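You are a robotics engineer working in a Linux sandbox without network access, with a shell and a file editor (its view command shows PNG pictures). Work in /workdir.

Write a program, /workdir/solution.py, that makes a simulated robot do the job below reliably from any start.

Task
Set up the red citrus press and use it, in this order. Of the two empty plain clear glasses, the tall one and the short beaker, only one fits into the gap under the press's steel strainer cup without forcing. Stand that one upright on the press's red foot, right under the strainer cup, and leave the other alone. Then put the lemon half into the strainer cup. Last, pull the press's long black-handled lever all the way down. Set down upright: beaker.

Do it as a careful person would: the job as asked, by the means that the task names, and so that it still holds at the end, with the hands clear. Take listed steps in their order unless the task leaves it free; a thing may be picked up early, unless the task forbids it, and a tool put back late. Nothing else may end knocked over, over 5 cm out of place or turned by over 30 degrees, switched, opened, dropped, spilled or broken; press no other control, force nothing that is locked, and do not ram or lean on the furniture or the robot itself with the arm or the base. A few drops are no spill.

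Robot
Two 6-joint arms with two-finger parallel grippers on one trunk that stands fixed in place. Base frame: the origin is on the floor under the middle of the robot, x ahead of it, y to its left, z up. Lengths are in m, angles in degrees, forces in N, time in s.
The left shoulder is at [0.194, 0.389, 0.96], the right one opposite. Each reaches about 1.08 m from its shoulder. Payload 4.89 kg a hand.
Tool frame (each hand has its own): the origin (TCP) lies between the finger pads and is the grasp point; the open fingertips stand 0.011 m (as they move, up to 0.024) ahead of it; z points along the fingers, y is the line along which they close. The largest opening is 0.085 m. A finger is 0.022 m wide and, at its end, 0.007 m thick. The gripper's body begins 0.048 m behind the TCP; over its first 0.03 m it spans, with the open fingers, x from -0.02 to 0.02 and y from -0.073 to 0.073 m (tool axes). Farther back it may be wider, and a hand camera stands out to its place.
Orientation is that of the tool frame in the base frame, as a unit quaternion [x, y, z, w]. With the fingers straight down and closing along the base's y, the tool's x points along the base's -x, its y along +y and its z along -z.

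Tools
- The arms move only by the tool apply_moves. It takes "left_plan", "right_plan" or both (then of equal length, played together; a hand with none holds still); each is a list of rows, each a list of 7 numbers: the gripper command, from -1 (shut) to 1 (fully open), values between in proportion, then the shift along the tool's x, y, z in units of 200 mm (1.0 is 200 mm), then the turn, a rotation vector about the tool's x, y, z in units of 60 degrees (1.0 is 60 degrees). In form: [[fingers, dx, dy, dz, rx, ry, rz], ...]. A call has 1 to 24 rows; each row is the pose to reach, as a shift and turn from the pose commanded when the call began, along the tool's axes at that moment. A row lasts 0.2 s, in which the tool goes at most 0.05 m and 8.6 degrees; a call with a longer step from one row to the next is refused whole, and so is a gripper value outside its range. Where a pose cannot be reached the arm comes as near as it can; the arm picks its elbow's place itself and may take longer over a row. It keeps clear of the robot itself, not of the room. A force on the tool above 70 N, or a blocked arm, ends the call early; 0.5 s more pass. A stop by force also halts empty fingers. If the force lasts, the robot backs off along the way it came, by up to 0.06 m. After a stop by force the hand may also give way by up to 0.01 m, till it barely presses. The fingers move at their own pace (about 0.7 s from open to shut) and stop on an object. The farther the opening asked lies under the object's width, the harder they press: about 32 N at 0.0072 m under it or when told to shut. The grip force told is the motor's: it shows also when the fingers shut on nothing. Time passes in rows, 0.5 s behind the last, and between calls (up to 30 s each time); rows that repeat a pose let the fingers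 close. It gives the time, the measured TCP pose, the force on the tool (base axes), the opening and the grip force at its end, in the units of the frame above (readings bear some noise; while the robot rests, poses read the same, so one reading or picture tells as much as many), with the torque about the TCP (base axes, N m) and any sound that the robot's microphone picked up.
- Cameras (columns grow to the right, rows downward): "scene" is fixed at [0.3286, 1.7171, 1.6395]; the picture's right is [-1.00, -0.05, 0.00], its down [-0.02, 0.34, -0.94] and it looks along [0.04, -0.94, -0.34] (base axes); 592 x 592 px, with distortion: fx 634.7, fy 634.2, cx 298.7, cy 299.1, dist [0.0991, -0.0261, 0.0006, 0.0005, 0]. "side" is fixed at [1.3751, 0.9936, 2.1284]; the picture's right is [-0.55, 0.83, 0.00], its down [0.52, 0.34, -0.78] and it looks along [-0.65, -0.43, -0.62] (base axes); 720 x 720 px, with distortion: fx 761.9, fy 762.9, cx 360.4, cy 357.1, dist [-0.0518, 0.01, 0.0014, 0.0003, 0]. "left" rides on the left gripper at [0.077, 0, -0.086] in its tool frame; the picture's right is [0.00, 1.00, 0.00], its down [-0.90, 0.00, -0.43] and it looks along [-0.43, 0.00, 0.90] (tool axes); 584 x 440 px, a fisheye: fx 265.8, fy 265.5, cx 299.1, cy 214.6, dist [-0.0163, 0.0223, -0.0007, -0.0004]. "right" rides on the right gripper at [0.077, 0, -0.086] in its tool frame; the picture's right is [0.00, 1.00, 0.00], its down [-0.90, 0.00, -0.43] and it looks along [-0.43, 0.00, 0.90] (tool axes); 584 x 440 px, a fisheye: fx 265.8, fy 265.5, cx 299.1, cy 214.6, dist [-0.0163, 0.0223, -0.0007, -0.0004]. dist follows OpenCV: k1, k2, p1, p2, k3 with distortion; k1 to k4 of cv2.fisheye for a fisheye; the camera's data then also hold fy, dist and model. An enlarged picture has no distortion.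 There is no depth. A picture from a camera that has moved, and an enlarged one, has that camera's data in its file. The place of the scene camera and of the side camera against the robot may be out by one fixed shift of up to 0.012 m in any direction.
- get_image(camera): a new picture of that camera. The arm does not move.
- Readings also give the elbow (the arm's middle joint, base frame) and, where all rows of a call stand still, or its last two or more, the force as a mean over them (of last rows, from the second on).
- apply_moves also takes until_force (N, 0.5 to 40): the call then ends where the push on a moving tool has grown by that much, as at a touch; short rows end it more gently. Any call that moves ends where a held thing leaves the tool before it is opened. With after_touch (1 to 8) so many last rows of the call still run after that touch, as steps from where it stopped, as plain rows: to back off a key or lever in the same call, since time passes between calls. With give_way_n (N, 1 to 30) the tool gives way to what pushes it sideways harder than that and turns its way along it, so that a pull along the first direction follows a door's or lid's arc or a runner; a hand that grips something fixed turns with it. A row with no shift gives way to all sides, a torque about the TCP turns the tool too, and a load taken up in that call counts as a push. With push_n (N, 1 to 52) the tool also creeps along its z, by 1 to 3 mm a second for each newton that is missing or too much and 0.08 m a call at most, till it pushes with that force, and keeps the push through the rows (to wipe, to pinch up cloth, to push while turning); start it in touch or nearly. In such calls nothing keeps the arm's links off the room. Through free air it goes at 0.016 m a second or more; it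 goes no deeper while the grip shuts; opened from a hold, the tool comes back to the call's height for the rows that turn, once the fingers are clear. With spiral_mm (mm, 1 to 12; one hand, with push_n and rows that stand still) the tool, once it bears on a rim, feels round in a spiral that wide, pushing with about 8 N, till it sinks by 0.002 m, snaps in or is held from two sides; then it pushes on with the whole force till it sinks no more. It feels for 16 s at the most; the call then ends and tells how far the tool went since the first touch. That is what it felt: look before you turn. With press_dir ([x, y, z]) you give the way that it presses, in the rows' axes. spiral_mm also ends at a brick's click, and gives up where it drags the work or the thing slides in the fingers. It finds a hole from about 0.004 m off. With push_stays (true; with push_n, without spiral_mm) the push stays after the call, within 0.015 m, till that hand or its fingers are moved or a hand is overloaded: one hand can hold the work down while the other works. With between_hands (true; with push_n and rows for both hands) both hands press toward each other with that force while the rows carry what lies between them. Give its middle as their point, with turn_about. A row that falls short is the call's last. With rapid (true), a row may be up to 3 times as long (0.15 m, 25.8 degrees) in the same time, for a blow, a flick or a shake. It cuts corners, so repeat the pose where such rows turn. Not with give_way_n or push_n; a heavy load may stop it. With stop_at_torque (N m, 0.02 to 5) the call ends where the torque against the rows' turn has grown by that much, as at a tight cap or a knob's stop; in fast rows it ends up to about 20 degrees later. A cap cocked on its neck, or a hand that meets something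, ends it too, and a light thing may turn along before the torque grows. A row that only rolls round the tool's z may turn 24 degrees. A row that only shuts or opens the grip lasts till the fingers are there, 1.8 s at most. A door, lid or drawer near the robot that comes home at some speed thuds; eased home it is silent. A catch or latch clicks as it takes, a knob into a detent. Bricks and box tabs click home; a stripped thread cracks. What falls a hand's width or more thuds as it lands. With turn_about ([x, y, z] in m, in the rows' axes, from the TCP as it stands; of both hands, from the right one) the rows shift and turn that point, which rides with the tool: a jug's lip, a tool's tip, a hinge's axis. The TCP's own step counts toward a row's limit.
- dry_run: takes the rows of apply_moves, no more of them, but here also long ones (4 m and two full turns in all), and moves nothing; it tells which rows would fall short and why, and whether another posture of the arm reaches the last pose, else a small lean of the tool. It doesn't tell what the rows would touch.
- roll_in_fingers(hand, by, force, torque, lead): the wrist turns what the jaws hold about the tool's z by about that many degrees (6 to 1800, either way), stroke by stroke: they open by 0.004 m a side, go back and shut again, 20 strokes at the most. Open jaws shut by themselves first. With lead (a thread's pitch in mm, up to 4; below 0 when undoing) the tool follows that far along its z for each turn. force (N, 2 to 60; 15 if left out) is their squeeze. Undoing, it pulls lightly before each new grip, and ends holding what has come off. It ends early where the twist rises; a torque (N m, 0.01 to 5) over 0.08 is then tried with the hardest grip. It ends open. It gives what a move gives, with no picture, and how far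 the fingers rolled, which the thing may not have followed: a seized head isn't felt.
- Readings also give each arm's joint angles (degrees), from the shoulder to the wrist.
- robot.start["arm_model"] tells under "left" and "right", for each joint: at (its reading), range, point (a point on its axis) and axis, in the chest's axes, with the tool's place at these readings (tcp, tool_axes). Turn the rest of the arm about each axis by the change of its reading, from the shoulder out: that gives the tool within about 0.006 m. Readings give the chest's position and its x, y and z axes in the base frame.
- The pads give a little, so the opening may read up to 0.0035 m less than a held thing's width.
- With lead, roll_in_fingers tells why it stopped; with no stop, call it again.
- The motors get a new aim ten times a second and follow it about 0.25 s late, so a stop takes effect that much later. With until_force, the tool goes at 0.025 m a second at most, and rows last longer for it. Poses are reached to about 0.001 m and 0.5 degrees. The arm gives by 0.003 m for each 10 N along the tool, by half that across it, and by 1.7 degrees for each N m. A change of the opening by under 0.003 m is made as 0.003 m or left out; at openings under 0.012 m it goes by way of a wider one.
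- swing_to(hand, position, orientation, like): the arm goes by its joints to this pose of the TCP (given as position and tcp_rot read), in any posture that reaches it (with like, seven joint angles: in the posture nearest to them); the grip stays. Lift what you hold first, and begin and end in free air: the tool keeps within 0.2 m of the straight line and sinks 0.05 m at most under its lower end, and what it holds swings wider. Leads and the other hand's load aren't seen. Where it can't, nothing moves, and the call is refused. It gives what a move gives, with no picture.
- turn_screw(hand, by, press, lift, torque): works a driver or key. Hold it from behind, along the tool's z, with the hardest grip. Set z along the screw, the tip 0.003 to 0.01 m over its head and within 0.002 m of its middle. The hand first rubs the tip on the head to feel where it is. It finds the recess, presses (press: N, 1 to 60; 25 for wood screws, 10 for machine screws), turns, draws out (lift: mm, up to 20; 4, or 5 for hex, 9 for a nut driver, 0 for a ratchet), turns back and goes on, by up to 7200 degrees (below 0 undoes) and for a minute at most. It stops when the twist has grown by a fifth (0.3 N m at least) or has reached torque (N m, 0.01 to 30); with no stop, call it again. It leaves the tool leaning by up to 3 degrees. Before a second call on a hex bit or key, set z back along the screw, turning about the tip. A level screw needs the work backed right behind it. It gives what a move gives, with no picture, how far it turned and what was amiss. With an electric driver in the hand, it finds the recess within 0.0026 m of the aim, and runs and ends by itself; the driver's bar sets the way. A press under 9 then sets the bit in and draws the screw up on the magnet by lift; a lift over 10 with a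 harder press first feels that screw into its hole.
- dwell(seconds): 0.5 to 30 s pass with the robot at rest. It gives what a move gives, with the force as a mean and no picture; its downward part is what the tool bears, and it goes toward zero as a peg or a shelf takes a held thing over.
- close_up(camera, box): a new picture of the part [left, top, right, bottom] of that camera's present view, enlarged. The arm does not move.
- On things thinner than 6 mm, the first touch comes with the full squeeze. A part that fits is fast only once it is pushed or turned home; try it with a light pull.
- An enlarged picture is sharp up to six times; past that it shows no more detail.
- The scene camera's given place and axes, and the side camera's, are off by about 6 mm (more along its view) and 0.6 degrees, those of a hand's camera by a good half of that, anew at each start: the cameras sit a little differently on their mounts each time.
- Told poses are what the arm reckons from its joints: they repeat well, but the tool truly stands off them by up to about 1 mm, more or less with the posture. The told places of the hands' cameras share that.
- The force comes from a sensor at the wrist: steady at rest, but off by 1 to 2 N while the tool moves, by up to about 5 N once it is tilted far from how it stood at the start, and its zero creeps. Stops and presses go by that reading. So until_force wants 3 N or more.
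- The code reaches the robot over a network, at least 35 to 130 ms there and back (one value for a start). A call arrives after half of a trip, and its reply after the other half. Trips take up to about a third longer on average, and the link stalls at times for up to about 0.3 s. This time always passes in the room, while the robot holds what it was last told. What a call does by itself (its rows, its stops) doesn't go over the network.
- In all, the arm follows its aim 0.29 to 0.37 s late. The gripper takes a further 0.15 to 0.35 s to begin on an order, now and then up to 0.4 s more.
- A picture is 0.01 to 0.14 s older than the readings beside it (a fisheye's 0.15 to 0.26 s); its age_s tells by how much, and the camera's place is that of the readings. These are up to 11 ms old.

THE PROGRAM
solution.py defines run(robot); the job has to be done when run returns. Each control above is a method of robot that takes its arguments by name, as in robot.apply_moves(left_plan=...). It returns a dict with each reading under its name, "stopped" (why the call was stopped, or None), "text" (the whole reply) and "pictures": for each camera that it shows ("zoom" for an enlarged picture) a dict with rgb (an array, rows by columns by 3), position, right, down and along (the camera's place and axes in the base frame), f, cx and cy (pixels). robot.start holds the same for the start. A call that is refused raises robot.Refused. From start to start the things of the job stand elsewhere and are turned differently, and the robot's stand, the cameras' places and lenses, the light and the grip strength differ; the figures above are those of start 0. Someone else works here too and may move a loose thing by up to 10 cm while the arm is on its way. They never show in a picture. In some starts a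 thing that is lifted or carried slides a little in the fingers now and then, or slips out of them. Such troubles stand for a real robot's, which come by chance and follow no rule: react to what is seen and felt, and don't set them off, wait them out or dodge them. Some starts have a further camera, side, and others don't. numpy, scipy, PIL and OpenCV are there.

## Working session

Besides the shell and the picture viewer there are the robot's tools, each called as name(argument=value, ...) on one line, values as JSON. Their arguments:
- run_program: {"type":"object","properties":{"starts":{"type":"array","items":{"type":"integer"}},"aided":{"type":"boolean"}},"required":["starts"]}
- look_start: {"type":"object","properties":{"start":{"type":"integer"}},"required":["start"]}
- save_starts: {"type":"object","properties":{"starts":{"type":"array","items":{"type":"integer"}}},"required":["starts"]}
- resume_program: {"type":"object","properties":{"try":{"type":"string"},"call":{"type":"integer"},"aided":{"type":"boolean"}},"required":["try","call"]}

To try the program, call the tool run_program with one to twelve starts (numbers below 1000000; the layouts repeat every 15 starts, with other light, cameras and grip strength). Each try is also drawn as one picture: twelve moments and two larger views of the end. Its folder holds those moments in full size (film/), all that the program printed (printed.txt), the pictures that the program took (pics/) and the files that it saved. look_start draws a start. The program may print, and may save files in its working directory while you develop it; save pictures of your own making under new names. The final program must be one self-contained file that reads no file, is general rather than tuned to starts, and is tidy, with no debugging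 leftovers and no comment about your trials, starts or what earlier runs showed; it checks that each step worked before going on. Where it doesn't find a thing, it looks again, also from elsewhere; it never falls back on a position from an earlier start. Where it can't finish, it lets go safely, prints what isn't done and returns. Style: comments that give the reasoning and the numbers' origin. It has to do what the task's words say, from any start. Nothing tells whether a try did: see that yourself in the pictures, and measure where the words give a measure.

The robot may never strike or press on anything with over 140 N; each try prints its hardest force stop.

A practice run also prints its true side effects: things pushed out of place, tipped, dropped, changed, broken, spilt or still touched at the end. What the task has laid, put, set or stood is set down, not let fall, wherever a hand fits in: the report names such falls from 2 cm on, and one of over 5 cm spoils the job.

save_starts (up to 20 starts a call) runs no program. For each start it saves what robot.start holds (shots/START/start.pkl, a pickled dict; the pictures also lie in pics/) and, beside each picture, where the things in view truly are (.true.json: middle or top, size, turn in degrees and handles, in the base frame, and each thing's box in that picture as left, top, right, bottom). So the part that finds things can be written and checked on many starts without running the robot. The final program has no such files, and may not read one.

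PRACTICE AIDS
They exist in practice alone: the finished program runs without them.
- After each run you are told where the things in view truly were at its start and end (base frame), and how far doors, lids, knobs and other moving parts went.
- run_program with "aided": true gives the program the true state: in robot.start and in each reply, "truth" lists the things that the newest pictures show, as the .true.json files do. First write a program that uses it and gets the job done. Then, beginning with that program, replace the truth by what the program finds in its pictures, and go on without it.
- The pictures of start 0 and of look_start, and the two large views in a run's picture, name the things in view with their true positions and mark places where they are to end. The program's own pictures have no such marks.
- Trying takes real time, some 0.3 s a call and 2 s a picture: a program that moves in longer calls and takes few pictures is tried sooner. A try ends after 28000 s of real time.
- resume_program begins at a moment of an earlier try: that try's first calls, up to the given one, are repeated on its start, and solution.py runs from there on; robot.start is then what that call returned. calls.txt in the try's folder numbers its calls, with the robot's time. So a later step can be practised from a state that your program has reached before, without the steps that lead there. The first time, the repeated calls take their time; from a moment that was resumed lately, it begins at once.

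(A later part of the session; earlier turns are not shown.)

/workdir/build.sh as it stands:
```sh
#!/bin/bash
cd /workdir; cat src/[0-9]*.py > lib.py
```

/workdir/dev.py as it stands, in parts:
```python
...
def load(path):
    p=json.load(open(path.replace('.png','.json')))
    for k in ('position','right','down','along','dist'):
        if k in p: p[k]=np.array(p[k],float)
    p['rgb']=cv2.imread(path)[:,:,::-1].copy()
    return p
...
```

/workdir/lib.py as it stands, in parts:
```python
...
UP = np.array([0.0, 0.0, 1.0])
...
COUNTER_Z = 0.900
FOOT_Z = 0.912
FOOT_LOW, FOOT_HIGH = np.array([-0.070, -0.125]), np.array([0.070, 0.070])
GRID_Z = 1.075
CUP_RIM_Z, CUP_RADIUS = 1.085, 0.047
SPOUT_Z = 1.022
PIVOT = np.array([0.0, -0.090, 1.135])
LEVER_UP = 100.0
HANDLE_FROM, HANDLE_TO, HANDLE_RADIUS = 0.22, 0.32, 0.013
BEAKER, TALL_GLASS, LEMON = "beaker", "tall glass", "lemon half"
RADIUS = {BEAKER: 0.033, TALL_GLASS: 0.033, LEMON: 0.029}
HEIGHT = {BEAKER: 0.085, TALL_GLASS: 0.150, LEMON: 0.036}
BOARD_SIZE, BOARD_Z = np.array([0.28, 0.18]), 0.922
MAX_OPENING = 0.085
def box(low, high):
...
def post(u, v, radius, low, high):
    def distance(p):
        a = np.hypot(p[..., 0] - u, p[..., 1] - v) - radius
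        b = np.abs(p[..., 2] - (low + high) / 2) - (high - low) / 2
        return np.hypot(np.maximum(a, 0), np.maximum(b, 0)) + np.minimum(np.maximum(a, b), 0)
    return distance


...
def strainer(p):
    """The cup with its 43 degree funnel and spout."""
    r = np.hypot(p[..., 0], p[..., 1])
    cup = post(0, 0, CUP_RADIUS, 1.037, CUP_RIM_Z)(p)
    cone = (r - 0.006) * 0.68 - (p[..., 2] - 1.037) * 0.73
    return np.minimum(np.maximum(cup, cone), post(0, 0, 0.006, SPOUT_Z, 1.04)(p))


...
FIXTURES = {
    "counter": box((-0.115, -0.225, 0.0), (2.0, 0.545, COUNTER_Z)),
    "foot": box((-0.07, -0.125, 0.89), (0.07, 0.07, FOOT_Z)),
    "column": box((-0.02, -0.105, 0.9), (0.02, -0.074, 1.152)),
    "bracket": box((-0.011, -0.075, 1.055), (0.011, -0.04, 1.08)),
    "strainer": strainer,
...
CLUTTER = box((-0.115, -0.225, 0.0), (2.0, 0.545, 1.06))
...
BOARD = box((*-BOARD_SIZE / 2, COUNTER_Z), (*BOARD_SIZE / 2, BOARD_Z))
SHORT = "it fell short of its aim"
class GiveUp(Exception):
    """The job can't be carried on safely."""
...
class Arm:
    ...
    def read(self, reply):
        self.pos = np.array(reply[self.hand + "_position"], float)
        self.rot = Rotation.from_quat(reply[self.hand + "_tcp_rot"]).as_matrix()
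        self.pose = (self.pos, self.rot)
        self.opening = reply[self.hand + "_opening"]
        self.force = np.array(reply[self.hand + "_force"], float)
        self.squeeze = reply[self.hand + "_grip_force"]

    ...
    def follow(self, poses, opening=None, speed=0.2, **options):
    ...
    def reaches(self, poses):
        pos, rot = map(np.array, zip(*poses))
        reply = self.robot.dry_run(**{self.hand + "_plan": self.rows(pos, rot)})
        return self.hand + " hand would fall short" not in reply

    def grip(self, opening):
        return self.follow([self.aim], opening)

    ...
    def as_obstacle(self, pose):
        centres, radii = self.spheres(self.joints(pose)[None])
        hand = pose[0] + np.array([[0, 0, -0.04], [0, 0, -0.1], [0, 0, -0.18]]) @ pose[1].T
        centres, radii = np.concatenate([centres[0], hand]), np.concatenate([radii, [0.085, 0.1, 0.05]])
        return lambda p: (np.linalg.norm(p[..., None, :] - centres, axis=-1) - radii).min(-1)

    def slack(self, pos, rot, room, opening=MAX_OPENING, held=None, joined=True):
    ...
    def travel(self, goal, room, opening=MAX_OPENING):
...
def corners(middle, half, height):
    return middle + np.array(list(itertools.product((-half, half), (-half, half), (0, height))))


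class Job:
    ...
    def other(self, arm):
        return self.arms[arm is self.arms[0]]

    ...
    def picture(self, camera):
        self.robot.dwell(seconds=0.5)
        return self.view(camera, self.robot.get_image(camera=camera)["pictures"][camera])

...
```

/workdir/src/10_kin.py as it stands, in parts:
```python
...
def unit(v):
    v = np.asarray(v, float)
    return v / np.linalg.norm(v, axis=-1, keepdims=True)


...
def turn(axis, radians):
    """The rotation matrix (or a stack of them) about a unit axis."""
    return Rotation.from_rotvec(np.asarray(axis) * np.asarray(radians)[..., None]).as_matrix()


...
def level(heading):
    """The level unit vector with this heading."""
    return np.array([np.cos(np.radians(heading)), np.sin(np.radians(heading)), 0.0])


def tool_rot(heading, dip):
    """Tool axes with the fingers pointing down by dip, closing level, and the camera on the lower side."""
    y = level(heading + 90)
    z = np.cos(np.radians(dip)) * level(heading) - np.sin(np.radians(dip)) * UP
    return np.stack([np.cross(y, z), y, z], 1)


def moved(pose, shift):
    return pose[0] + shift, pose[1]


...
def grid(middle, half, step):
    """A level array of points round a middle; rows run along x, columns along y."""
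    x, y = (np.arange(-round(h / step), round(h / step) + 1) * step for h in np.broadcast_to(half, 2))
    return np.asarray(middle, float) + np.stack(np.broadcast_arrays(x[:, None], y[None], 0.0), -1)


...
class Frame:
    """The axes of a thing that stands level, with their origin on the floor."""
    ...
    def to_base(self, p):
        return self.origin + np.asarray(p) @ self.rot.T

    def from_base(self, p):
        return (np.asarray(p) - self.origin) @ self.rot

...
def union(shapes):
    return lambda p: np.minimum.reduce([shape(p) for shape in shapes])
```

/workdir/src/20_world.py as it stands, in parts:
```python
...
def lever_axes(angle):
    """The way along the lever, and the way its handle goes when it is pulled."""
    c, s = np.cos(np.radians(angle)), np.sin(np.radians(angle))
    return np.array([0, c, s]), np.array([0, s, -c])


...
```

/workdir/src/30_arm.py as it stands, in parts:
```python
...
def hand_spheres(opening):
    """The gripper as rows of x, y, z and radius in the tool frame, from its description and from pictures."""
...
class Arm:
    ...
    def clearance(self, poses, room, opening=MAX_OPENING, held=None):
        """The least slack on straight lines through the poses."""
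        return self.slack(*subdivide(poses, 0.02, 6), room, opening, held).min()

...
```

```bash
cd /workdir && cat > src/40_vision.py <<'E'


# ---------------------------------------------------------------------------------------------------
# Finding things in pictures
# ---------------------------------------------------------------------------------------------------
# There is no depth, but every thing has a known size and stands on a known level. So each finder takes
# an array of places where the thing might stand and scores how well the picture agrees with each.

class View:
    """One picture with the geometry of its camera.

    mount is how the camera truly sits against its told place: a shift and a rotation vector in its own axes.
    """

    def __init__(self, name, picture, mount):
        self.name, self.picture, self.mount = name, picture, mount
        self.rgb = np.asarray(picture["rgb"], np.float32)

    def camera(self, mount=None):
        """The camera's position and its axes (right, down, along) as columns."""
        mount = self.mount if mount is None else mount
        position = np.array(self.picture["position"], float)
        axes = np.array([self.picture[key] for key in ("right", "down", "along")], float).T
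        return position + axes @ mount[:3], axes @ Rotation.from_rotvec(mount[3:]).as_matrix()

    def project(self, points, mount=None):
        """Pixels by OpenCV's lens models; points too far off the axis for them land far outside the picture."""
        position, axes = self.camera(mount)
        x, y, z = np.moveaxis((np.asarray(points, float) - position) @ axes, -1, 0)
        r, k = np.hypot(x, y) + 1e-12, self.picture.get("dist")
        if self.picture.get("model") == "fisheye":
            off_axis = np.arctan2(r, z)
            scale = off_axis * np.polyval([*k[::-1], 1], off_axis ** 2) / r
            a, b, valid = x * scale, y * scale, off_axis < 1.1
        else:
            a, b, valid = x / np.maximum(z, 1e-6), y / np.maximum(z, 1e-6), r < (3 * z if k is None else z)
            if k is not None:
                r2 = a * a + b * b
                scale = np.polyval([k[4], k[1], k[0], 1], r2)
                a, b = (a * scale + 2 * k[2] * a * b + k[3] * (r2 + 2 * a * a),
                        b * scale + 2 * k[3] * a * b + k[2] * (r2 + 2 * b * b))
        f = self.picture["f"]
        pixels = np.stack([self.picture["cx"] + f * a, self.picture["cy"] + self.picture.get("fy", f) * b], -1)
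        return np.where(valid[..., None], pixels, -1e4)

    def sample(self, image, points):
        """Values of an image at a 2-D array of points; NaN outside the picture."""
        pixels = self.project(points).astype(np.float32)
        return cv2.remap(image, pixels, None, cv2.INTER_LINEAR, borderValue=[np.nan] * 4)

    def scale(self, point):
        """Pixels per metre at a point."""
        across = unit(np.cross(point - self.camera()[0], UP) + 1e-9) * 0.001
        return np.linalg.norm(self.project(point + across) - self.project(point)) / 0.001


def peak(scores):
    return np.unravel_index(np.argmax(scores), scores.shape)


def mean_seen(maps):
    """The mean over those of several maps that hold a value, else 0."""
    return np.nansum(maps, 0) / np.maximum(np.isfinite(maps).sum(0), 1)


def contrast(image, inside, around):
    """At every place, the mean over a shape less the mean over its surround."""
    kernel = inside / inside.sum() - around / around.sum()
    return cv2.filter2D(image.astype(np.float32), -1, kernel.astype(np.float32), borderType=cv2.BORDER_REPLICATE)


def match_rectangle(image, step, low, high, yaws, bonus=0.0):
    """Score, index and yaw of the best place for a rectangle that is brighter than the 0.025 m round it."""
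    patch = grid([0, 0, 0], np.hypot(*np.maximum(np.abs(low), np.abs(high))) + 0.03, step)
    shape, matches = box((*low, -1), (*high, 1)), []
    for yaw in yaws:
        outside = shape(patch @ turn(UP, yaw))
        scores = bonus + contrast(image, outside < 0, (outside > 0) & (outside < 0.025))
        matches.append((scores.max(), peak(scores), yaw))
    return max(matches)


def redness(view):
    """0 to 1, as a share of the brightness. Green over blue counts against it, which rules out wood and syrup."""
    r, g, b = np.moveaxis(cv2.GaussianBlur(view.rgb, (0, 0), 0.8), -1, 0)
    return np.clip(((r - np.maximum(g, b) - 0.7 * np.abs(g - b)) / (r + 15) - 0.15) / 0.22, 0, 1)


def match_press(views, near=None):
    """The press's frame to about 0.01 m, and a score: up to 1 for a red foot, plus 0.5 for a red column on it."""
    if near is None:  # anywhere within the arms' reach
        step, yaws = 0.008, np.radians(np.arange(0, 360, 5))
        places = grid([0.7, 0, 0], (0.6, 1.1), step)
    else:
        step, yaws = 0.003, near.yaw + np.radians(np.arange(-40, 41, 2))
        places = grid(near.to_base(PIVOT * FLAT), 0.3, step)
    red = [redness(view) for view in views]

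    def red_at(z):
        return mean_seen([view.sample(image, places + z * UP) for view, image in zip(views, red)])

    column = np.mean([red_at(z) for z in np.arange(FOOT_Z + 0.028, PIVOT[2] - 0.005, 0.03)], 0)
    score, index, yaw = match_rectangle(red_at(FOOT_Z), step, FOOT_LOW - PIVOT[:2], FOOT_HIGH - PIVOT[:2], yaws, column / 2)
    x, y, _ = places[index] - turn(UP, yaw) @ PIVOT
    return Frame(x, y, yaw), score


def match_grid(view, press, radius=0.037, reach=0.028):
    """The middle of the strainer's grid, and the correlation with its white rings, which lie 0.007 m apart.

    Rings and spokes share the pattern, so a grid in plain sight gives about 0.5.
    """
    step = 0.0005
    places = press.to_base(grid([0, 0, GRID_Z], radius + reach, step))
    patch = np.nan_to_num(view.sample(view.rgb.mean(2), places), nan=128)
    r = np.linalg.norm(grid([0, 0, 0], radius, step), axis=-1)
    rings = np.cos(2 * np.pi * (r - 0.004) / 0.007) * ((r > 0.009) & (r < radius))
    match = cv2.matchTemplate(patch, rings.astype(np.float32), cv2.TM_CCOEFF_NORMED)
    return places[tuple(np.array(peak(match)) + len(rings) // 2)], match.max()


def match_screw(view, press, screw):
    """A screw head near its expected place, as a 0.009 m spot unlike the paint round it, and a score up to 1."""
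    step = 0.0005
    places = press.to_base(grid(screw, 0.02, step))
    patch = view.sample(view.rgb, places)
    if np.isnan(patch).any():
        return None, 0
    r = np.linalg.norm(grid([0, 0, 0], 0.009, step), axis=-1)
    unlike = np.linalg.norm(patch - cv2.medianBlur(patch.astype(np.uint8), 41), axis=-1)
    scores = contrast(np.minimum(unlike / 60, 1), r < 0.0045, (r > 0.0055) & (r < 0.009))
    return places[peak(scores)], scores.max()


def press_marks(view, press):
    """(view, point on the press, where it was found) for the grid and for each screw in plain sight.

    Under a third of the full score a match is chance.
    """
    marks = []
    found, score = match_grid(view, press)
    if score > 0.15:
        marks.append((view, GRID_Z * UP, found))
        press = Frame(*found[:2], press.yaw)
    eye = press.from_base(view.camera()[0])
    screens = union([FIXTURES[part] for part in ("column", "bracket", "strainer", "syrup")])
    for screw in SCREWS:
        if screens(screw + np.arange(0.02, 0.3, 0.004)[:, None] * unit(eye - screw)).min() > 0.015:
            found, score = match_screw(view, press, screw)
            if score > 0.3:
                marks.append((view, screw, found))
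    return marks


def fit_press(marks, press):
    """The press's frame and the camera's mount that best explain the marks, and by how far each is missed."""
    noise = 0.0007  # about one step of the searches
    pixels = [view.project(found) for view, _, found in marks]
    scales = [view.scale(found) for view, _, found in marks]

    def misfit(x):
        frame = Frame(*x[:3])
        misses = [(view.project(frame.to_base(point), x[3:]) - pixel) / scale / noise
                  for (view, point, _), pixel, scale in zip(marks, pixels, scales)]
        # A hand camera is said to sit off by about 0.003 m and 0.3 degrees.
        return np.concatenate([*misses, x[3:6] / 0.003, x[6:] / np.radians(0.3)])

    fit = least_squares(misfit, [*press.origin[:2], press.yaw, *np.zeros(6)], loss="soft_l1", x_scale=0.01)
    return Frame(*fit.x[:3]), fit.x[3:], np.linalg.norm(fit.fun[:-6].reshape(-1, 2), axis=1) * noise


def match_board(view, places, step):
    """The pale cutting board's frame, and a score up to 1; the counter sets the brightness to compare with."""
    bright = np.nan_to_num(view.sample(view.rgb[..., :2].mean(2), places + BOARD_Z * UP))
    counter, top = np.percentile(bright[bright > 0], [50, 97])
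    pale = np.clip((bright - counter) / (top - counter + 1), 0, 1)
    score, index, yaw = match_rectangle(pale, step, -BOARD_SIZE / 2, BOARD_SIZE / 2, np.radians(np.arange(0, 180, 3)))
    return Frame(*places[index][:2], yaw), score


def thin_lines(view, sigma):
    """For each of 12 directions, how clearly a thin line runs through each pixel, from 0 to 1.

    A line curves the brightness across itself but not along, and unlike an edge has no slope at its middle.
    On the logarithm, faint lines count alike in light and shade; 1.5 % of the brightness gives a half.
    """
    image = cv2.GaussianBlur(np.log(view.rgb.mean(2) + 20), (0, 0), sigma)
    x, y = (cv2.Sobel(image, -1, *order) * sigma / 8 for order in ((1, 0), (0, 1)))
    xx, xy, yy = (cv2.Sobel(image, -1, *order) * sigma ** 2 / 4 for order in ((2, 0), (1, 1), (0, 2)))
    maps = []
    for angle in np.arange(12) * np.pi / 12:
        c, s = float(np.cos(angle)), float(np.sin(angle))
        across, along = xx * s * s - 2 * xy * c * s + yy * c * c, xx * c * c + 2 * xy * c * s + yy * s * s
        line = np.maximum(np.abs(across) - np.abs(along) - 1.5 * np.abs(y * c - x * s), 0)
        maps.append(cv2.GaussianBlur(cv2.dilate(line / (line + 0.015), np.ones((3, 3))), (0, 0), sigma / 2))
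    return np.array(maps)


def rim_scores(view, name, places):
    """How much of a glass's rim, the one part of it that always shows, is seen for each place, up to 1."""
    middles = places + HEIGHT[name] * UP
    # The wall is 0.002 m thick: that sets the ring's radius and the blur that brings it out best.
    ring = [view.project(middles + (RADIUS[name] - 0.001) * level(angle)) for angle in range(0, 360, 9)]
    lines = thin_lines(view, max(0.0007 * view.scale(middles.mean((0, 1))), 0.8))
    lines = np.pad(lines, ((0, 0), (1, 1), (1, 1)))  # what lies outside the picture scores nothing
    total = 0
    for k, here in enumerate(ring):
        tangent = ring[k - 1] - ring[(k + 1) % len(ring)]
        direction = np.round(np.arctan2(tangent[..., 1], tangent[..., 0]) * 12 / np.pi).astype(int) % 12
        column, row = np.moveaxis(np.clip(np.round(here + 1), 0, np.array(lines.shape[:0:-1]) - 1).astype(int), -1, 0)
        # Lines that cross the ring count against it, so that grain and print cancel out.
        total = total + lines[direction, row, column] - lines[direction - 6, row, column]
    return total / len(ring)


def lemon_scores(view, places):
    """On how much of its outline a lemon half at each place is yellower inside than outside, up to 1.

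    Only the outline counts, since glare may bleach the middle and the board is yellowish itself.
    """
    r, g, b = np.moveaxis(cv2.GaussianBlur(view.rgb, (0, 0), 1.0), -1, 0)
    yellow = (2 * np.minimum(r, g) - r - b) / (r + 15)
    skin = np.array([RADIUS[LEMON] * np.cos(rise) * level(heading) + LEMON_DOME * np.sin(rise) * UP
                     for rise in np.radians(range(0, 90, 10)) for heading in range(0, 360, 10)])
    hull = cv2.convexHull(view.project(places.mean((0, 1)) + skin).astype(np.float32), returnPoints=False)
    outline = skin[hull[:, 0]]
    middle, total = outline.mean(0), 0
    for point in outline:
        # 0.002 m to either side of it; a step of 0.15 in yellowness is a clear one.
        inside, outside = (view.sample(yellow, places + middle + k * (point - middle)) for k in (0.93, 1.08))
        total = total + np.nan_to_num(np.tanh((inside - outside) / 0.15))
    return total / len(outline)


def possible(view, press, name, places):
    """Where a thing could stand and be seen: in the cup, or on the counter and not in or behind a fixture."""
    places, eye = press.from_base(places), press.from_base(view.camera()[0])
    if places[..., 2].min() > SPOUT_Z:
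        return np.hypot(places[..., 0], places[..., 1]) < CUP_RADIUS
    solid = union([shape for part, shape in FIXTURES.items() if part not in ("counter", "foot")])
    top = places + HEIGHT[name] * UP
    roomy = np.minimum(solid(places + 0.01 * UP), solid(top - 0.01 * UP)) > 0.015
    unhidden = np.minimum.reduce([solid(top + far * unit(eye - top)) for far in np.arange(0.02, 0.2, 0.02)]) > 0
    return roomy & unhidden & (FIXTURES["counter"](places - 0.1 * UP) < 0)
E
cat > src/50_plan.py <<'E'


# ---------------------------------------------------------------------------------------------------
# Planning the moves
# ---------------------------------------------------------------------------------------------------

# Things are located to about 0.002 m: twice that is the least gap to plan with, and five times is ample.
LEAST, AMPLE = 0.004, 0.010
ABOVE_Z = 1.11  # a TCP at this height has its fingertips well above the clutter

# At 32 degrees the hand just fits in under the strainer while its camera stays off the counter. Steeper
# grips only serve to move the beaker out of a tight spot first. The lemon is best taken from above.
BEAKER_DIP, STEEP_BEAKER_DIPS, LEMON_DIPS = 32, (55, 75), (70, 55, 43)
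OPEN_FOR = {BEAKER: MAX_OPENING, LEMON: 0.08}
LET_GO = {BEAKER: MAX_OPENING, LEMON: 0.062}  # no wider, as the fingers are then inside the cup
# Far out on the handle the pull is least; the 0.022 m fingers still lie well inside its end.
LEVER_GRASP = 0.285

# A way leads down to a grasp by four poses: above the clutter, looking at the thing, near it, round it.
Way = namedtuple("Way", "cost heading poses")
Plan = namedtuple("Plan", "pick carry put")
# How the hand lies on the handle: swung round it (0: pointing along the press's x), leaning toward the
# pivot, and with its camera to the one side or the other.
Hold = namedtuple("Hold", "swing lean flip")


def viewpoint(target, heading, elevation, distance):
    """The pose for looking at a target, which then shows 9 degrees above the picture's middle, off the fingers."""
    rot = tool_rot(heading, elevation + CAMERA_TILT - 9)
    return target - distance * tool_rot(heading, elevation)[:, 2] - rot @ CAMERA, rot


def from_above(poses):
    return [moved(poses[0], max(ABOVE_Z - poses[0][0][2], 0.01) * UP), *poses]


def beaker_ways(place, heading, dip):
    """The beaker is held a little above its middle, and 0.004 m short of its axis so its rim clears the palm."""
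    ahead = level(heading)
    grasp = (place + (0.048 if dip == BEAKER_DIP else 0.06) * UP - 0.004 * ahead, tool_rot(heading, dip))
    # The rim shows best from steeply above. Under the strainer, only a way in from the side is open.
    for cost, back, height, looking_dip, near in ((0, 0.015, 0.123, 70, 0.03), (0.002, 0.015, 0.123, 55, 0.03),
                                                  (0.008, 0.11, 0.155, 70, 0.006)):
        looking = (place + height * UP - (back + 0.004) * ahead, tool_rot(heading, looking_dip))
        yield Way(cost, heading, from_above([looking, moved(grasp, near * UP - 0.85 * back * ahead), grasp]))


def lemon_ways(place, heading, dip):
    """The lemon is widest at its cut face, so the fingertips' lower corners go down almost to the board."""
    rot = tool_rot(heading, dip)
    corner = rot @ [0.011, 0, 0.0215]  # half a finger's width, and the tip's lead at this opening plus 0.002 m
    grasp = (place + (0.0005 - corner[2]) * UP, rot)
    looking = moved(grasp, 0.055 * UP - 0.015 * level(heading))
    yield Way(0, heading, from_above([looking, moved(grasp, 0.035 * UP), grasp]))


def beaker_carries(pick, put):
    """Low, in case it slips, and sinking as it nears the spout, under which it has 0.025 m of headroom."""
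    start, end, ahead = pick.poses[-1], put.poses[-1], level(put.heading)
    for lift, run_up in itertools.product((0.02, 0.04), (0.12, 0.09)):
        yield [moved(start, lift * UP), moved(end, max(0.02, lift - 0.012) * UP - run_up * ahead),
               moved(end, 0.014 * UP - 0.04 * ahead), moved(end, 0.008 * UP)]
    yield [moved(start, 0.008 * UP), moved(end, 0.008 * UP)]  # a mere shift on the foot


def lemon_carries(pick, put, press):
    """Low, in case it slips, to beside the press; then up and in, 0.022 m over the cup's rim."""
    lifted, over = moved(pick.poses[-1], 0.028 * UP), moved(put.poses[-1], 0.032 * UP)
    for side in (90, 120, 60, 150):
        out = level(np.degrees(press.yaw) + side)
        yield [lifted, (over[0] * FLAT + 0.15 * out + lifted[0][2] * UP, over[1]), moved(over, 0.12 * out), over]
    yield [lifted, moved(lifted, (over[0][2] - lifted[0][2]) * UP), over]  # straight up, where no low way is free


def held_spheres(name, place, grasp):
    """A held thing as small balls along its wall, in the form of hand_spheres."""
    wall = [(RADIUS[name] - 0.008) * level(angle) + z * UP
            for angle in range(0, 360, 30) for z in np.linspace(0.008, HEIGHT[name] - 0.008, 3)]
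    return np.column_stack([(place + np.array(wall) - grasp[0]) @ grasp[1], np.full(len(wall), 0.008)])


def plan_move(arm, room, press, name, source, target, dip, banned):
    """The roomiest way to take a thing from source to target, or None. Both things are round: any heading will do."""
    def usable(end, place, opening):
        # The last 0.02 m lie inside the cup, which the model takes as solid.
        hollow = (0.02 if place[2] > SPOUT_Z else 0.0) * UP
        for heading in range(-180, 180, 10):
            ways = (beaker_ways if name == BEAKER else lemon_ways)(place, heading, dip)
            rated = [(min(arm.clearance([*way.poses[:-1], moved(way.poses[-1], hollow)], room, opening), AMPLE), way)
                     for way in ways if (end, heading) not in banned]
            rated = [(free, way) for free, way in rated if free >= LEAST]
            if rated:
                yield max(rated, key=lambda option: option[0] - option[1].cost)

    def rating(pair):
        (pick_free, pick), (put_free, put) = pair
        turning = abs((pick.heading - put.heading + 180) % 360 - 180)
        return pick_free + put_free - pick.cost - 0.001 * turning / 50  # 0.001 m of room is worth 50 degrees

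    picks = list(usable("pick", source, OPEN_FOR[name]))
    pairs = itertools.product(picks, usable("put", target, LET_GO[name]) if picks else [])
    best, most = None, LEAST
    for (pick_free, pick), (put_free, put) in sorted(pairs, key=rating, reverse=True)[:80]:
        enough = min(pick_free, put_free, 0.0075)  # the beaker itself passes only 0.008 m over the foot
        held = held_spheres(name, source, pick.poses[-1])
        for carry in beaker_carries(pick, put) if name == BEAKER else lemon_carries(pick, put, press):
            if enough > most:
                free = min(arm.clearance(carry, room, 2 * RADIUS[name], held), enough)
                if free > most:
                    best, most = Plan(pick, carry, put), free
    return best


def lever_pose(press, hold, angle, back=0.0):
    """The hand on the handle, or back from it. Unswung, a finger pad pushes it square on, needing no friction."""
    along, ahead = lever_axes(angle)
    side = np.cos(np.radians(hold.swing)) * level(0) + np.sin(np.radians(hold.swing)) * ahead
    z = np.cos(np.radians(hold.lean)) * side - np.sin(np.radians(hold.lean)) * along
    y = hold.flip * np.cross(along, side)
    return press.to_base(PIVOT + LEVER_GRASP * along - back * z), press.rot @ np.stack([np.cross(y, z), y, z], 1)


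def lever_arc(press, hold, first, last):
    """Poses after the first angle up to the last; chords of 2.5 degrees leave the arc by under 0.0001 m."""
    return [lever_pose(press, hold, angle) for angle in np.linspace(first, last, int(abs(last - first) / 2.5) + 2)[1:]]


def lever_path(press, hold):
    """In from 0.1 m back, and down. The aim goes past level, since the arm gives under the load."""
    return [lever_pose(press, hold, LEVER_UP, 0.1), lever_pose(press, hold, LEVER_UP), *lever_arc(press, hold, LEVER_UP, -4)]
E
```

```text
(no output)
```

```bash
cd /workdir && python3 - <<'E'
p='src/50_plan.py'; s=open(p).read()
old=s[s.index("def lemon_ways"):s.index("    looking = moved(grasp, 0.055")]
new='''def lemon_ways(place, heading, dip):
    """The lemon is widest at its cut face, so the fingertips go down to 0.003 m above what it lies on."""
    rot = tool_rot(heading, dip)
    lowest = rot @ [0.011, 0, 0.019]  # half a finger's width, and the tips' lead when they hold the lemon
    grasp = (place + (0.003 - lowest[2]) * UP, rot)
'''
open(p,'w').write(s.replace(old,new))
p='src/40_vision.py'; s=open(p).read()
s=s.replace('"""0 to 1, as a share of the brightness. Green over blue counts against it, which rules out wood and syrup."""','"""0 to 1, as a share of the brightness. Unequal green and blue count against it, to rule out wood and syrup."""')
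open(p,'w').write(s)
E
cat > src/60_job.py <<'E'


# ---------------------------------------------------------------------------------------------------
# The job
# ---------------------------------------------------------------------------------------------------

# A chance match fits well under half of an outline; a rim is fainter than the lemon, and partly lost in glare.
LEAST_SCORE = {BEAKER: 0.42, TALL_GLASS: 0.42, LEMON: 0.55}
# Heading in the press's frame, elevation and distance for looking over the counter: steep, so little is hidden.
SURVEYS = ((0, 65, 0.55), (-40, 70, 0.5), (-80, 60, 0.5), (25, 60, 0.5))
# How far off the strainer's axis a thing counts as in place. The juice falls into the middle half of the
# beaker's mouth, and whatever lies on the grid is in the cup.
IN_PLACE = {BEAKER: RADIUS[BEAKER] / 2, LEMON: CUP_RADIUS}
# A beaker further off than this is worth one try at centring it.
CENTRED = {BEAKER: 0.008, LEMON: CUP_RADIUS}


def must(stopped):
    if stopped:
        raise GiveUp(f"the arm was stopped: {stopped}")


class Job:
    def __init__(self, robot):
        self.robot = robot
        self.arms = [Arm(robot, hand) for hand in ("left", "right")]
        self.arm = self.arms[0]  # the one that looks and carries; chosen once the press is found
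        self.mount = np.zeros(6)  # of that arm's camera
        self.press = self.board = None
        self.places = {}  # the middle of each thing's underside, for as long as it can be trusted
        self.strength = 0.0
        self.surveys = itertools.cycle(SURVEYS)

    # What is in the way

    def other(self, arm):
        return self.arms[arm is self.arms[0]]

    def things(self, without=None):
        """The fixtures and the loose things; these are padded by the error of a look from afar."""
        shapes = [self.press.holds(union(list(FIXTURES.values())))]
        shapes += [post(*place[:2], RADIUS[name] + 0.006, place[2], place[2] + HEIGHT[name] + 0.003)
                   for name, place in self.places.items() if name != without]
        if self.board:
            shapes.append(self.board.holds(box((*-BOARD_SIZE / 2 - 0.006, 0), (*BOARD_SIZE / 2 + 0.006, BOARD_Z))))
        return union(shapes)

    def room(self, arm, without=None):
        other = self.other(arm)
        return union([self.things(without), self.press.holds(raised_lever), other.as_obstacle(other.pose)])

    def airspace(self, arm):
        return union([self.room(arm), self.press.holds(CLUTTER)])

    def on_surface(self, places):
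        """The places, set on the counter, the foot or the board; a thing may overhang an edge a little."""
        low = places * FLAT + (COUNTER_Z + 0.005) * UP
        z = np.where(FIXTURES["foot"](self.press.from_base(low)) < 0.005, FOOT_Z, COUNTER_Z)
        if self.board:
            z = np.where(BOARD(self.board.from_base(low)) < 0.012, BOARD_Z, z)
        return places * FLAT + z[..., None] * UP

    # Looking

    def view(self, camera, picture):
        return View(camera, picture, self.mount if camera == self.arm.hand else np.zeros(6))

    def picture(self, camera):
        self.robot.dwell(seconds=0.5)  # a picture is up to 0.26 s old, and has to be of the arm at rest
        return self.view(camera, self.robot.get_image(camera=camera)["pictures"][camera])

    def zoom(self, view, points):
        """An enlargement round these points, which is sharper and exposed for them alone; None if out of view."""
        pixels = view.project(points)
        pixels = np.clip(pixels[pixels[:, 0] > -1e3], 0, np.array(view.rgb.shape[1::-1]) - 1)
        if len(pixels) == 0 or np.ptp(pixels, axis=0).min() < 16:
            return None
        reply = self.robot.close_up(camera=view.name, box=[int(v) for v in (*pixels.min(0), *pixels.max(0))])
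        return self.view(view.name, reply["pictures"]["zoom"])

    def zoom_on(self, view, places, height):
        """An enlargement that shows the whole of a thing of this height at any of the places."""
        edge = places[[0, 0, -1, -1], [0, -1, 0, -1]]
        edge = edge + 0.045 * unit(edge - edge.mean(0))
        return self.zoom(view, np.concatenate([edge, edge + height * UP]))

    def look(self, target, heading, elevation, distance, margin=0.02):
        """A picture of a target (press frame) from the free viewpoint nearest to the one asked for, or None."""
        changes = sorted(itertools.product((0, 15, -15, 30, -30, 50, -50), (0, 10, -10, -20), (1, 1.2, 0.85, 1.45)),
                         key=lambda c: abs(c[0]) / 20 + abs(c[1]) / 10 + abs(c[2] - 1) * 6)
        target, heading = self.press.to_base(target), heading + np.degrees(self.press.yaw)
        poses = [viewpoint(target, heading + a, elevation + b, distance * c) for a, b, c in changes]
        room = self.airspace(self.arm)
        free = self.arm.slack(*map(np.array, zip(*poses)), room, joined=False)
        for k in np.flatnonzero(free > margin)[:5]:
            if self.arm.travel(poses[k], room):
                return self.picture(self.arm.hand)
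        return None

    def find_press(self):
        """Find the press roughly with all cameras at once, and give the work to the arm nearest its open side."""
        views = [self.view(camera, picture) for camera, picture in self.robot.start["pictures"].items()]
        for swivel in (45, -90, 45, None):
            press, _ = match_press(views)
            zooms = [self.zoom(view, corners(press.origin + COUNTER_Z * UP, 0.17, 0.25)) for view in views]
            press, score = match_press([zoom for zoom in zooms if zoom] or views)
            if score > 0.5:
                self.press = press
                self.arm = min(self.arms, key=lambda arm: np.linalg.norm(arm.kin.point[0] - press.to_base([0, 0.25, 1])))
                return
            if swivel:
                # Nothing is known of the room yet, so the hands only rise and turn on the spot to look again.
                for arm in self.arms:
                    arm.follow([(arm.pos + 0.05 * UP, turn(UP, np.radians(swivel)) @ arm.rot)], until_force=10)
                views = [self.picture(view.name) for view in views]
        raise GiveUp("the press is nowhere to be seen")

    def measure_press(self):
        """Fit the press and the camera's mount to grid and screws, until three or more views agree to 0.002 m."""
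        middle = (0, 0, (FOOT_Z + GRID_Z) / 2)
        outline = [*corners([*(FOOT_LOW + FOOT_HIGH) / 2, FOOT_Z], 0.115, 0), *corners([0, 0, GRID_Z], 0.06, 0)]
        zooms = []
        # The first look keeps well away, as the press's place is still rough.
        for sight in (((0.1, 0.2, 0.95), 0, 65, 0.55, 0.05), (middle, 0, 50, 0.28), (middle, -90, 50, 0.3),
                      (middle, -45, 60, 0.35), (middle, -120, 40, 0.35), (middle, 20, 65, 0.4)):
            view = self.look(*sight)
            if view and not zooms:
                self.press, _ = match_press([view], self.press)
            zoom = view and self.zoom(view, self.press.to_base(outline))
            if not zoom:
                continue
            zooms.append(zoom)
            agreed = []
            for _ in range(2):  # the second round searches for the marks from the better fit
                marks = [mark for zoom in zooms for mark in press_marks(zoom, self.press)]
                if len(marks) >= 3:
                    self.press, self.mount[:], misses = fit_press(marks, self.press)
                    agreed = [point[2] for (_, point, _), miss in zip(marks, misses) if miss < 0.002]
            if len(zooms) >= 3 and len(agreed) >= 9 and agreed.count(GRID_Z) >= 2:
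                return
        raise GiveUp("the press could not be measured")

    def scores(self, view, name, places):
        if not view:
            return np.zeros(places.shape[:2])
        scores = lemon_scores(view, places) if name == LEMON else rim_scores(view, name, places)
        return scores * possible(view, self.press, name, places)

    def spot(self, view, name, near, reach):
        """A thing's place to 0.001 m, within reach of where it is expected; None if it isn't there."""
        right = view.camera()[1][:, 0]  # a search area that lies square in the picture is enlarged most
        places = near + grid([0, 0, 0], reach, 0.001) @ turn(UP, np.arctan2(right[1], right[0])).T
        in_cup = near[2] > SPOUT_Z
        places = places if in_cup else self.on_surface(places)
        zoom = self.zoom_on(view, places, HEIGHT[name])
        scores = self.scores(zoom, name, places)
        if in_cup:
            # The steel mirrors the lemon and dulls its outline. But the lemon also hides the grid's inner rings.
            found = scores.max() > 0.25 and match_grid(zoom, self.press, RADIUS[LEMON] - 0.006, 0.003)[1] < 0.23
        else:
            found = scores.max() > LEAST_SCORE[name]
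        return places[peak(scores)] if found else None

    def seek_lemon(self, view, tiles):
        """Enlarge the likeliest spots in turn. The board gets its own enlargements, else its glare hides the lemon."""
        if self.board:
            halves = [self.board.to_base(grid([x, 0, BOARD_Z], 0.07, 0.002)) for x in (-0.055, 0.055)]
            tiles = tiles + [(places, self.zoom_on(view, places, HEIGHT[LEMON])) for places in halves]
        hints = []
        for places, zoom in tiles:
            scores = self.scores(zoom, LEMON, places)
            if scores.max() > 0.2:
                hints.append((scores.max(), places[peak(scores)]))
        for _, hint in sorted(hints, key=lambda hint: -hint[0])[:4]:
            place = self.spot(view, LEMON, hint, 0.025)
            if place is not None:
                self.places[LEMON] = place
                return

    def survey(self):
        """Find anew all that isn't in the press yet, from one viewpoint after the other until nothing is missing."""
        self.places = {name: place for name, place in self.places.items() if self.in_place(name)}
        rims = {name: [] for name in (BEAKER, TALL_GLASS) if name not in self.places}
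        # The counter's whole width, as far as the bar's tools, in six tiles that are enlarged one by one.
        area = self.press.to_base(grid([0.17, 0.15, COUNTER_Z], (0.27, 0.38), 0.002))
        tiles = [np.ix_(rows, columns) for rows in np.array_split(range(area.shape[0]), 2)
                 for columns in np.array_split(range(area.shape[1]), 3)]
        guess = None
        for sight in itertools.islice(self.surveys, len(SURVEYS)):
            view = self.look((0.1, 0.22, 0.95), *sight)
            if not view:
                continue
            board, score = match_board(view, grid(self.press.to_base([0.15, 0.25, 0]), 0.45, 0.004), 0.004)
            if score > 0.5:
                self.board = board
            places = self.on_surface(area)
            zooms = [self.zoom_on(view, area[tile], HEIGHT[TALL_GLASS]) for tile in tiles]
            for name, maps in rims.items():
                scores = np.zeros(area.shape[:2])
                for tile, zoom in zip(tiles, zooms):
                    scores[tile] = self.scores(zoom, name, places[tile])
                maps.append(cv2.GaussianBlur(cv2.dilate(scores, np.ones((3, 3))), (0, 0), 0.7))
                if len(maps) > 1:
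                    # One view can't tell a high rim from a low one farther off. Two views that agree on a
                    # place have measured the rim's height, and so told the beaker from the tall glass.
                    agreed = np.sort(maps, axis=0)[-2]
                    if agreed.max() > LEAST_SCORE[name]:
                        self.places[name] = places[peak(agreed)]
                    elif name == TALL_GLASS:
                        guess = places[peak(agreed)]
            if LEMON not in self.places:
                self.seek_lemon(view, [(places[tile], zoom) for tile, zoom in zip(tiles, zooms)])
            if self.board and len(self.places) == len(RADIUS):
                return
        if guess is not None:  # it is only to be avoided, so a faint sighting is better than none
            self.places.setdefault(TALL_GLASS, guess)

    def target(self, name):
        return self.press.to_base([0, 0, FOOT_Z if name == BEAKER else GRID_Z])

    def in_place(self, name, tolerance=IN_PLACE):
        return name in self.places and np.linalg.norm(self.places[name] - self.target(name)) < tolerance.get(name, 0)

    def check(self, name):
        """Look whether a thing is in its place in the press, from up to three sides."""
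        target = self.target(name)
        self.places.pop(name, None)
        # The beaker's rim is seen from low down, in under the strainer.
        elevation, reach = (32, 0.04) if name == BEAKER else (55, 0.02)
        for heading in (-70, -100, -30):
            view = self.look(self.press.from_base(target) + 0.7 * HEIGHT[name] * UP, heading, elevation, 0.24)
            place = view and self.spot(view, name, target, reach)
            if place is not None:
                self.places[name] = place
                break
        return self.in_place(name)

    # Moving the beaker and the lemon

    def plan(self, name, banned):
        """A plan and the place it leads to: the thing's place in the press if possible, else (None, None)."""
        room, source, target = self.room(self.arm, without=name), self.places[name], self.target(name)

        def attempt(start, end, dips):
            plans = (plan_move(self.arm, room, self.press, name, start, end, dip, banned) for dip in dips)
            return next(filter(None, plans), None)

        plan = attempt(source, target, LEMON_DIPS if name == LEMON else [BEAKER_DIP])
        if plan:
            return plan, target
        if name == BEAKER and not self.in_place(name):
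            # With no room for the low grip where it stands, it first goes to a free spot before the foot.
            for x, y in ((0.02, 0.15), (0.08, 0.16), (-0.05, 0.15), (0.14, 0.2), (0.02, 0.22)):
                spot = self.press.to_base([x, y, COUNTER_Z])
                plan = attempt(spot, target, [BEAKER_DIP]) and attempt(source, spot, [BEAKER_DIP, *STEEP_BEAKER_DIPS])
                if plan:
                    return plan, spot
        return None, None

    def holding(self):
        """The motor also pulls on fingers that have shut on nothing, so they must stand apart too."""
        return self.arm.squeeze > 4 and self.arm.opening > 0.035

    def take(self, name):
        """Shut the fingers on a thing, and tell whether they have it."""
        arm = self.arm
        if name == BEAKER:
            # 0.01 m under its width gives the full squeeze, which shows how strong this gripper is.
            arm.grip(2 * RADIUS[BEAKER] - 0.01)
            self.strength = arm.squeeze
            return arm.opening > 2 * RADIUS[BEAKER] - 0.006
        # The lemon is 0.052 m wide between the pads and bears about 30 N unharmed. A gripper that is
        # stronger is asked for just 0.006 m under that width.
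        arm.grip(0 if self.strength < 32 else 0.046)
        return self.holding()

    def withdraw(self, way):
        """Leave a thing by the way that leads to it, slowly while the fingers are still beside it."""
        stopped = self.arm.follow(way.poses[-2:-1], speed=0.07)
        must(stopped if stopped != SHORT else None)
        must(self.arm.follow(way.poses[-3::-1], speed=0.12))

    def set_down(self, name, way):
        """Lower by touch, since the thing may have slid in the fingers; let go, and leave."""
        arm = self.arm
        arm.follow([moved(arm.aim, (way.poses[-1][0][2] - 0.008 - arm.aim[0][2]) * UP)], speed=0.012, until_force=3)
        arm.grip(LET_GO[name])
        self.withdraw(way)

    def escape(self, name):
        """Leave a thing that has slipped out and may stand between the fingers: open, back off, then rise."""
        arm, room = self.arm, self.room(self.arm, without=name)
        arm.grip(OPEN_FOR[name] if arm.pos[2] < SPOUT_Z else LET_GO[name])
        backs = [moved(arm.aim, 0.004 * UP - back * unit(arm.rot[:, 2] * FLAT)) for back in (0.015, 0.06, 0.12)]
        paths = [[back, moved(back, max(ABOVE_Z - back[0][2], 0.04) * UP)] for back in backs]
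        must(arm.follow(max(paths, key=lambda path: min(arm.clearance(path, room), AMPLE)), speed=0.06))

    def carry(self, name, plan):
        """Carry the held thing and set it down. Returns False if the way proved blocked and it was put back."""
        arm, passed = self.arm, []
        for pose in plan.carry:
            if arm.follow([pose], speed=0.04 if not passed else 0.07 if name == BEAKER else 0.12):
                break
            passed.append(pose)
            if name == LEMON and arm.squeeze < 15:  # it has slid to a narrower part of its dome
                arm.grip(min(arm.asked, arm.opening - 0.0055))
        else:
            self.set_down(name, plan.put)
            return True
        # The move was cut short. Once all has settled, the fingers tell whether the thing is still there.
        self.robot.dwell(seconds=1)
        arm.follow([arm.aim])
        if self.holding():
            must(arm.follow(passed[::-1] or [arm.aim], speed=0.06) and self.holding() and "it is stuck with its load")
        if self.holding():
            self.set_down(name, plan.pick)
            return False
        self.escape(name)
        return True

    def move(self, name, plan, target):
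        """Try a plan once. Returns False if the plan itself was at fault and should not be tried again."""
        arm, source = self.arm, self.places[name]
        top, looking, near, grasp = plan.pick.poses
        if not (arm.travel(top, self.airspace(arm), OPEN_FOR[name])
                and arm.reaches([looking, near, grasp, *plan.carry, *plan.put.poses[::-1]])):
            return False
        del self.places[name]
        stopped = arm.follow([looking], speed=0.1)
        seen = None if stopped else self.spot(self.picture(arm.hand), name, source, 0.03)
        if seen is None or np.linalg.norm(seen - source) > 0.005:
            # It isn't where it was, and the plan has no room to spare for that: plan anew.
            if seen is not None:
                self.places[name] = seen
            must(arm.follow([top]))
            return not stopped
        near, grasp, lifted = (moved(pose, seen - source) for pose in (near, grasp, plan.carry[0]))
        if arm.follow([near, grasp], speed=0.06, until_force=8) or not self.take(name):
            arm.grip(OPEN_FOR[name])
            self.withdraw(plan.pick)
            return False
        workable = self.carry(name, plan._replace(carry=[lifted, *plan.carry[1:]]))
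        if np.allclose(target, self.target(name)):
            self.check(name)
        return workable

    def bring(self, name):
        """Find a thing and move it, afresh after each mishap, until it is seen in its place."""
        banned, tolerance, trouble = set(), CENTRED, "it was lost or moved again and again"
        for _ in range(10):
            if name not in self.places:
                self.survey()
            if name not in self.places:
                self.check(name)  # the press hides its own inside from a survey
            if name not in self.places:
                trouble = "it is nowhere to be seen"
                continue
            if self.in_place(name, tolerance):
                return
            if self.in_place(name):
                tolerance = IN_PLACE
            plan, target = self.plan(name, banned)
            if plan and not self.move(name, plan, target):
                banned |= {("pick", plan.pick.heading), ("put", plan.put.heading)}
            elif not plan and not self.in_place(name):
                trouble = "there is no clear way to move it"
                del self.places[name]
                banned.clear()
        if not self.in_place(name):
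            raise GiveUp(f"the {name} is not in its place: {trouble}")

    # The lever

    def plan_lever(self):
        """The arms and holds that can follow the whole arc: the roomiest and squarest first."""
        options, things = [], self.things()
        holds = map(Hold._make, itertools.product((0, 15, -15, 30, -30, 180, 160, 200), (0, -20, 20, 35, 50, 60), (1, -1)))
        for hold, arm in itertools.product(holds, self.arms):
            path = lever_path(self.press, hold)
            free = arm.clearance(path, things)
            if free > 2 * LEAST and arm.clearance(path[:2], self.press.holds(raised_lever)) > LEAST:
                # Room beyond 0.025 m is of no use. Swinging by 30 degrees costs 0.006 m, leaning by 60 half of that.
                merit = min(free, 0.025) - 0.012 * abs(np.sin(np.radians(hold.swing))) - 0.003 * abs(hold.lean) / 60
                options.append((merit, arm, hold))
        return [option[1:] for option in sorted(options, key=lambda option: -option[0])]

    def make_way(self, arm, path):
        """If the other arm is near the path, park it at the nearest free spot round its own shoulder."""
        other = self.other(arm)
        room, wanted = self.airspace(other), min(0.04, arm.clearance(path, self.things()))
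        if arm.clearance(path, other.as_obstacle(other.pose)) >= wanted:
            return True
        spots = [(other.kin.point[0] * FLAT + out * level(heading) + z * UP, tool_rot(heading, 90))
                 for heading in range(-120, 121, 20) for out, z in ((0.33, 1.25), (0.33, 1.4), (0.22, 1.47))]
        return any(other.clearance([pose], room) > 0.025 and arm.clearance(path, other.as_obstacle(pose)) >= wanted
                   and other.travel(pose, room)
                   for pose in sorted(spots, key=lambda pose: np.linalg.norm(pose[0] - other.pos)))

    def lever_angle(self, arm):
        _, y, z = self.press.from_base(arm.pos) - PIVOT
        return np.degrees(np.arctan2(z, y))

    def work_lever(self, arm, hold):
        """Grip the handle, pull it to its stop and lead it back. Returns whether it went all the way."""
        arm.grip(0)
        if abs(arm.opening - 2 * HANDLE_RADIUS) > 0.006:
            return False
        # The dome meets the lemon about 2 degrees above the stop, so the end of the arc is taken slowly.
        stopped = (arm.follow(lever_arc(self.press, hold, LEVER_UP, 12), speed=0.08)
                   or arm.follow(lever_arc(self.press, hold, 12, 4), speed=0.02))
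        # The lemon yields at about 30 N on the handle. Each half degree of aim adds up to 6 N through the
        # arm's give; at the stop the push still grows but the hand goes no further.
        idle, push, lowest = arm.force[2], 0.0, self.lever_angle(arm)
        for angle in (1, *np.arange(0, -6.1, -0.5)):
            stopped = stopped or arm.follow([lever_pose(self.press, hold, angle)], speed=0.015)
            gained = max(lowest - self.lever_angle(arm), 0)
            push, lowest = max(push, arm.force[2] - idle), lowest - gained
            if stopped or push > 42 or (push > 30 and gained < 0.03):
                break
        # The hand's height gives the angle to about 0.5 degrees, provided that it still has the handle.
        done = push > 25 and lowest < 1.5 and arm.opening > 2 * HANDLE_RADIUS - 0.006
        if done:
            self.robot.dwell(seconds=3)  # for the juice to run
        # First the load comes off; the last degrees are eased home.
        free = max(self.lever_angle(arm), 6)
        near = max(free, LEVER_UP - 8)
        for first, last, speed in ((free, free, 0.02), (free, near, 0.08), (near, LEVER_UP - 0.5, 0.02)):
            if arm.follow(lever_arc(self.press, hold, first, last), speed=speed):
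                break
        return done

    def pull_lever(self):
        for arm, hold in self.plan_lever()[:6]:
            path = lever_path(self.press, hold)
            if not (self.make_way(arm, path) and arm.travel(path[0], self.airspace(arm)) and arm.reaches(path[1::2])):
                continue
            done = not arm.follow(path[1:2], speed=0.06, until_force=8) and self.work_lever(arm, hold)
            arm.grip(MAX_OPENING)
            must(arm.follow([moved(arm.aim, -0.1 * arm.rot[:, 2])], speed=0.1))
            if done:
                return
        raise GiveUp("the lever could not be pulled all the way down")

    def let_go(self):
        """Set down by touch whatever a hand still holds, and draw that hand back."""
        for arm in self.arms:
            if arm.squeeze > 4:
                arm.follow([moved(arm.aim, (COUNTER_Z - arm.pos[2]) * UP)], speed=0.02, until_force=3)
                arm.grip(arm.opening + 0.012)
                arm.follow([moved(arm.aim, -0.08 * arm.rot[:, 2])], speed=0.05, until_force=8)


def run(robot):
    job = Job(robot)
    to_do = ["stand the beaker under the strainer", "put the lemon half into the strainer", "pull the lever down"]
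    try:
        job.find_press()
        job.measure_press()
        job.bring(BEAKER)
        to_do.pop(0)
        job.places.pop(LEMON, None)  # it was last seen a while ago
        job.bring(LEMON)
        to_do.pop(0)
        if not job.check(BEAKER):  # no juice is pressed unless the beaker is still there to catch it
            to_do.insert(0, "stand the beaker under the strainer again")
            job.bring(BEAKER)
            to_do.pop(0)
        job.pull_lever()
    except (GiveUp, robot.Refused) as reason:
        print(f"Not done: {'; '.join(to_do)} ({reason}).")
        job.let_go()
    else:
        print("Done: the beaker stands under the strainer, the lemon half is in it, and the lever went all the way down.")
E
./build.sh; python3 -m pyflakes lib.py 2>&1 | head; awk 'length>120' lib.py | wc -l; wc -l lib.py; awk 'length>124 {print FILENAME": "FNR": "length}' lib.py
```

```text
python3.13: No module named pyflakes
6
1298 lib.py
lib.py: 825: 125
```

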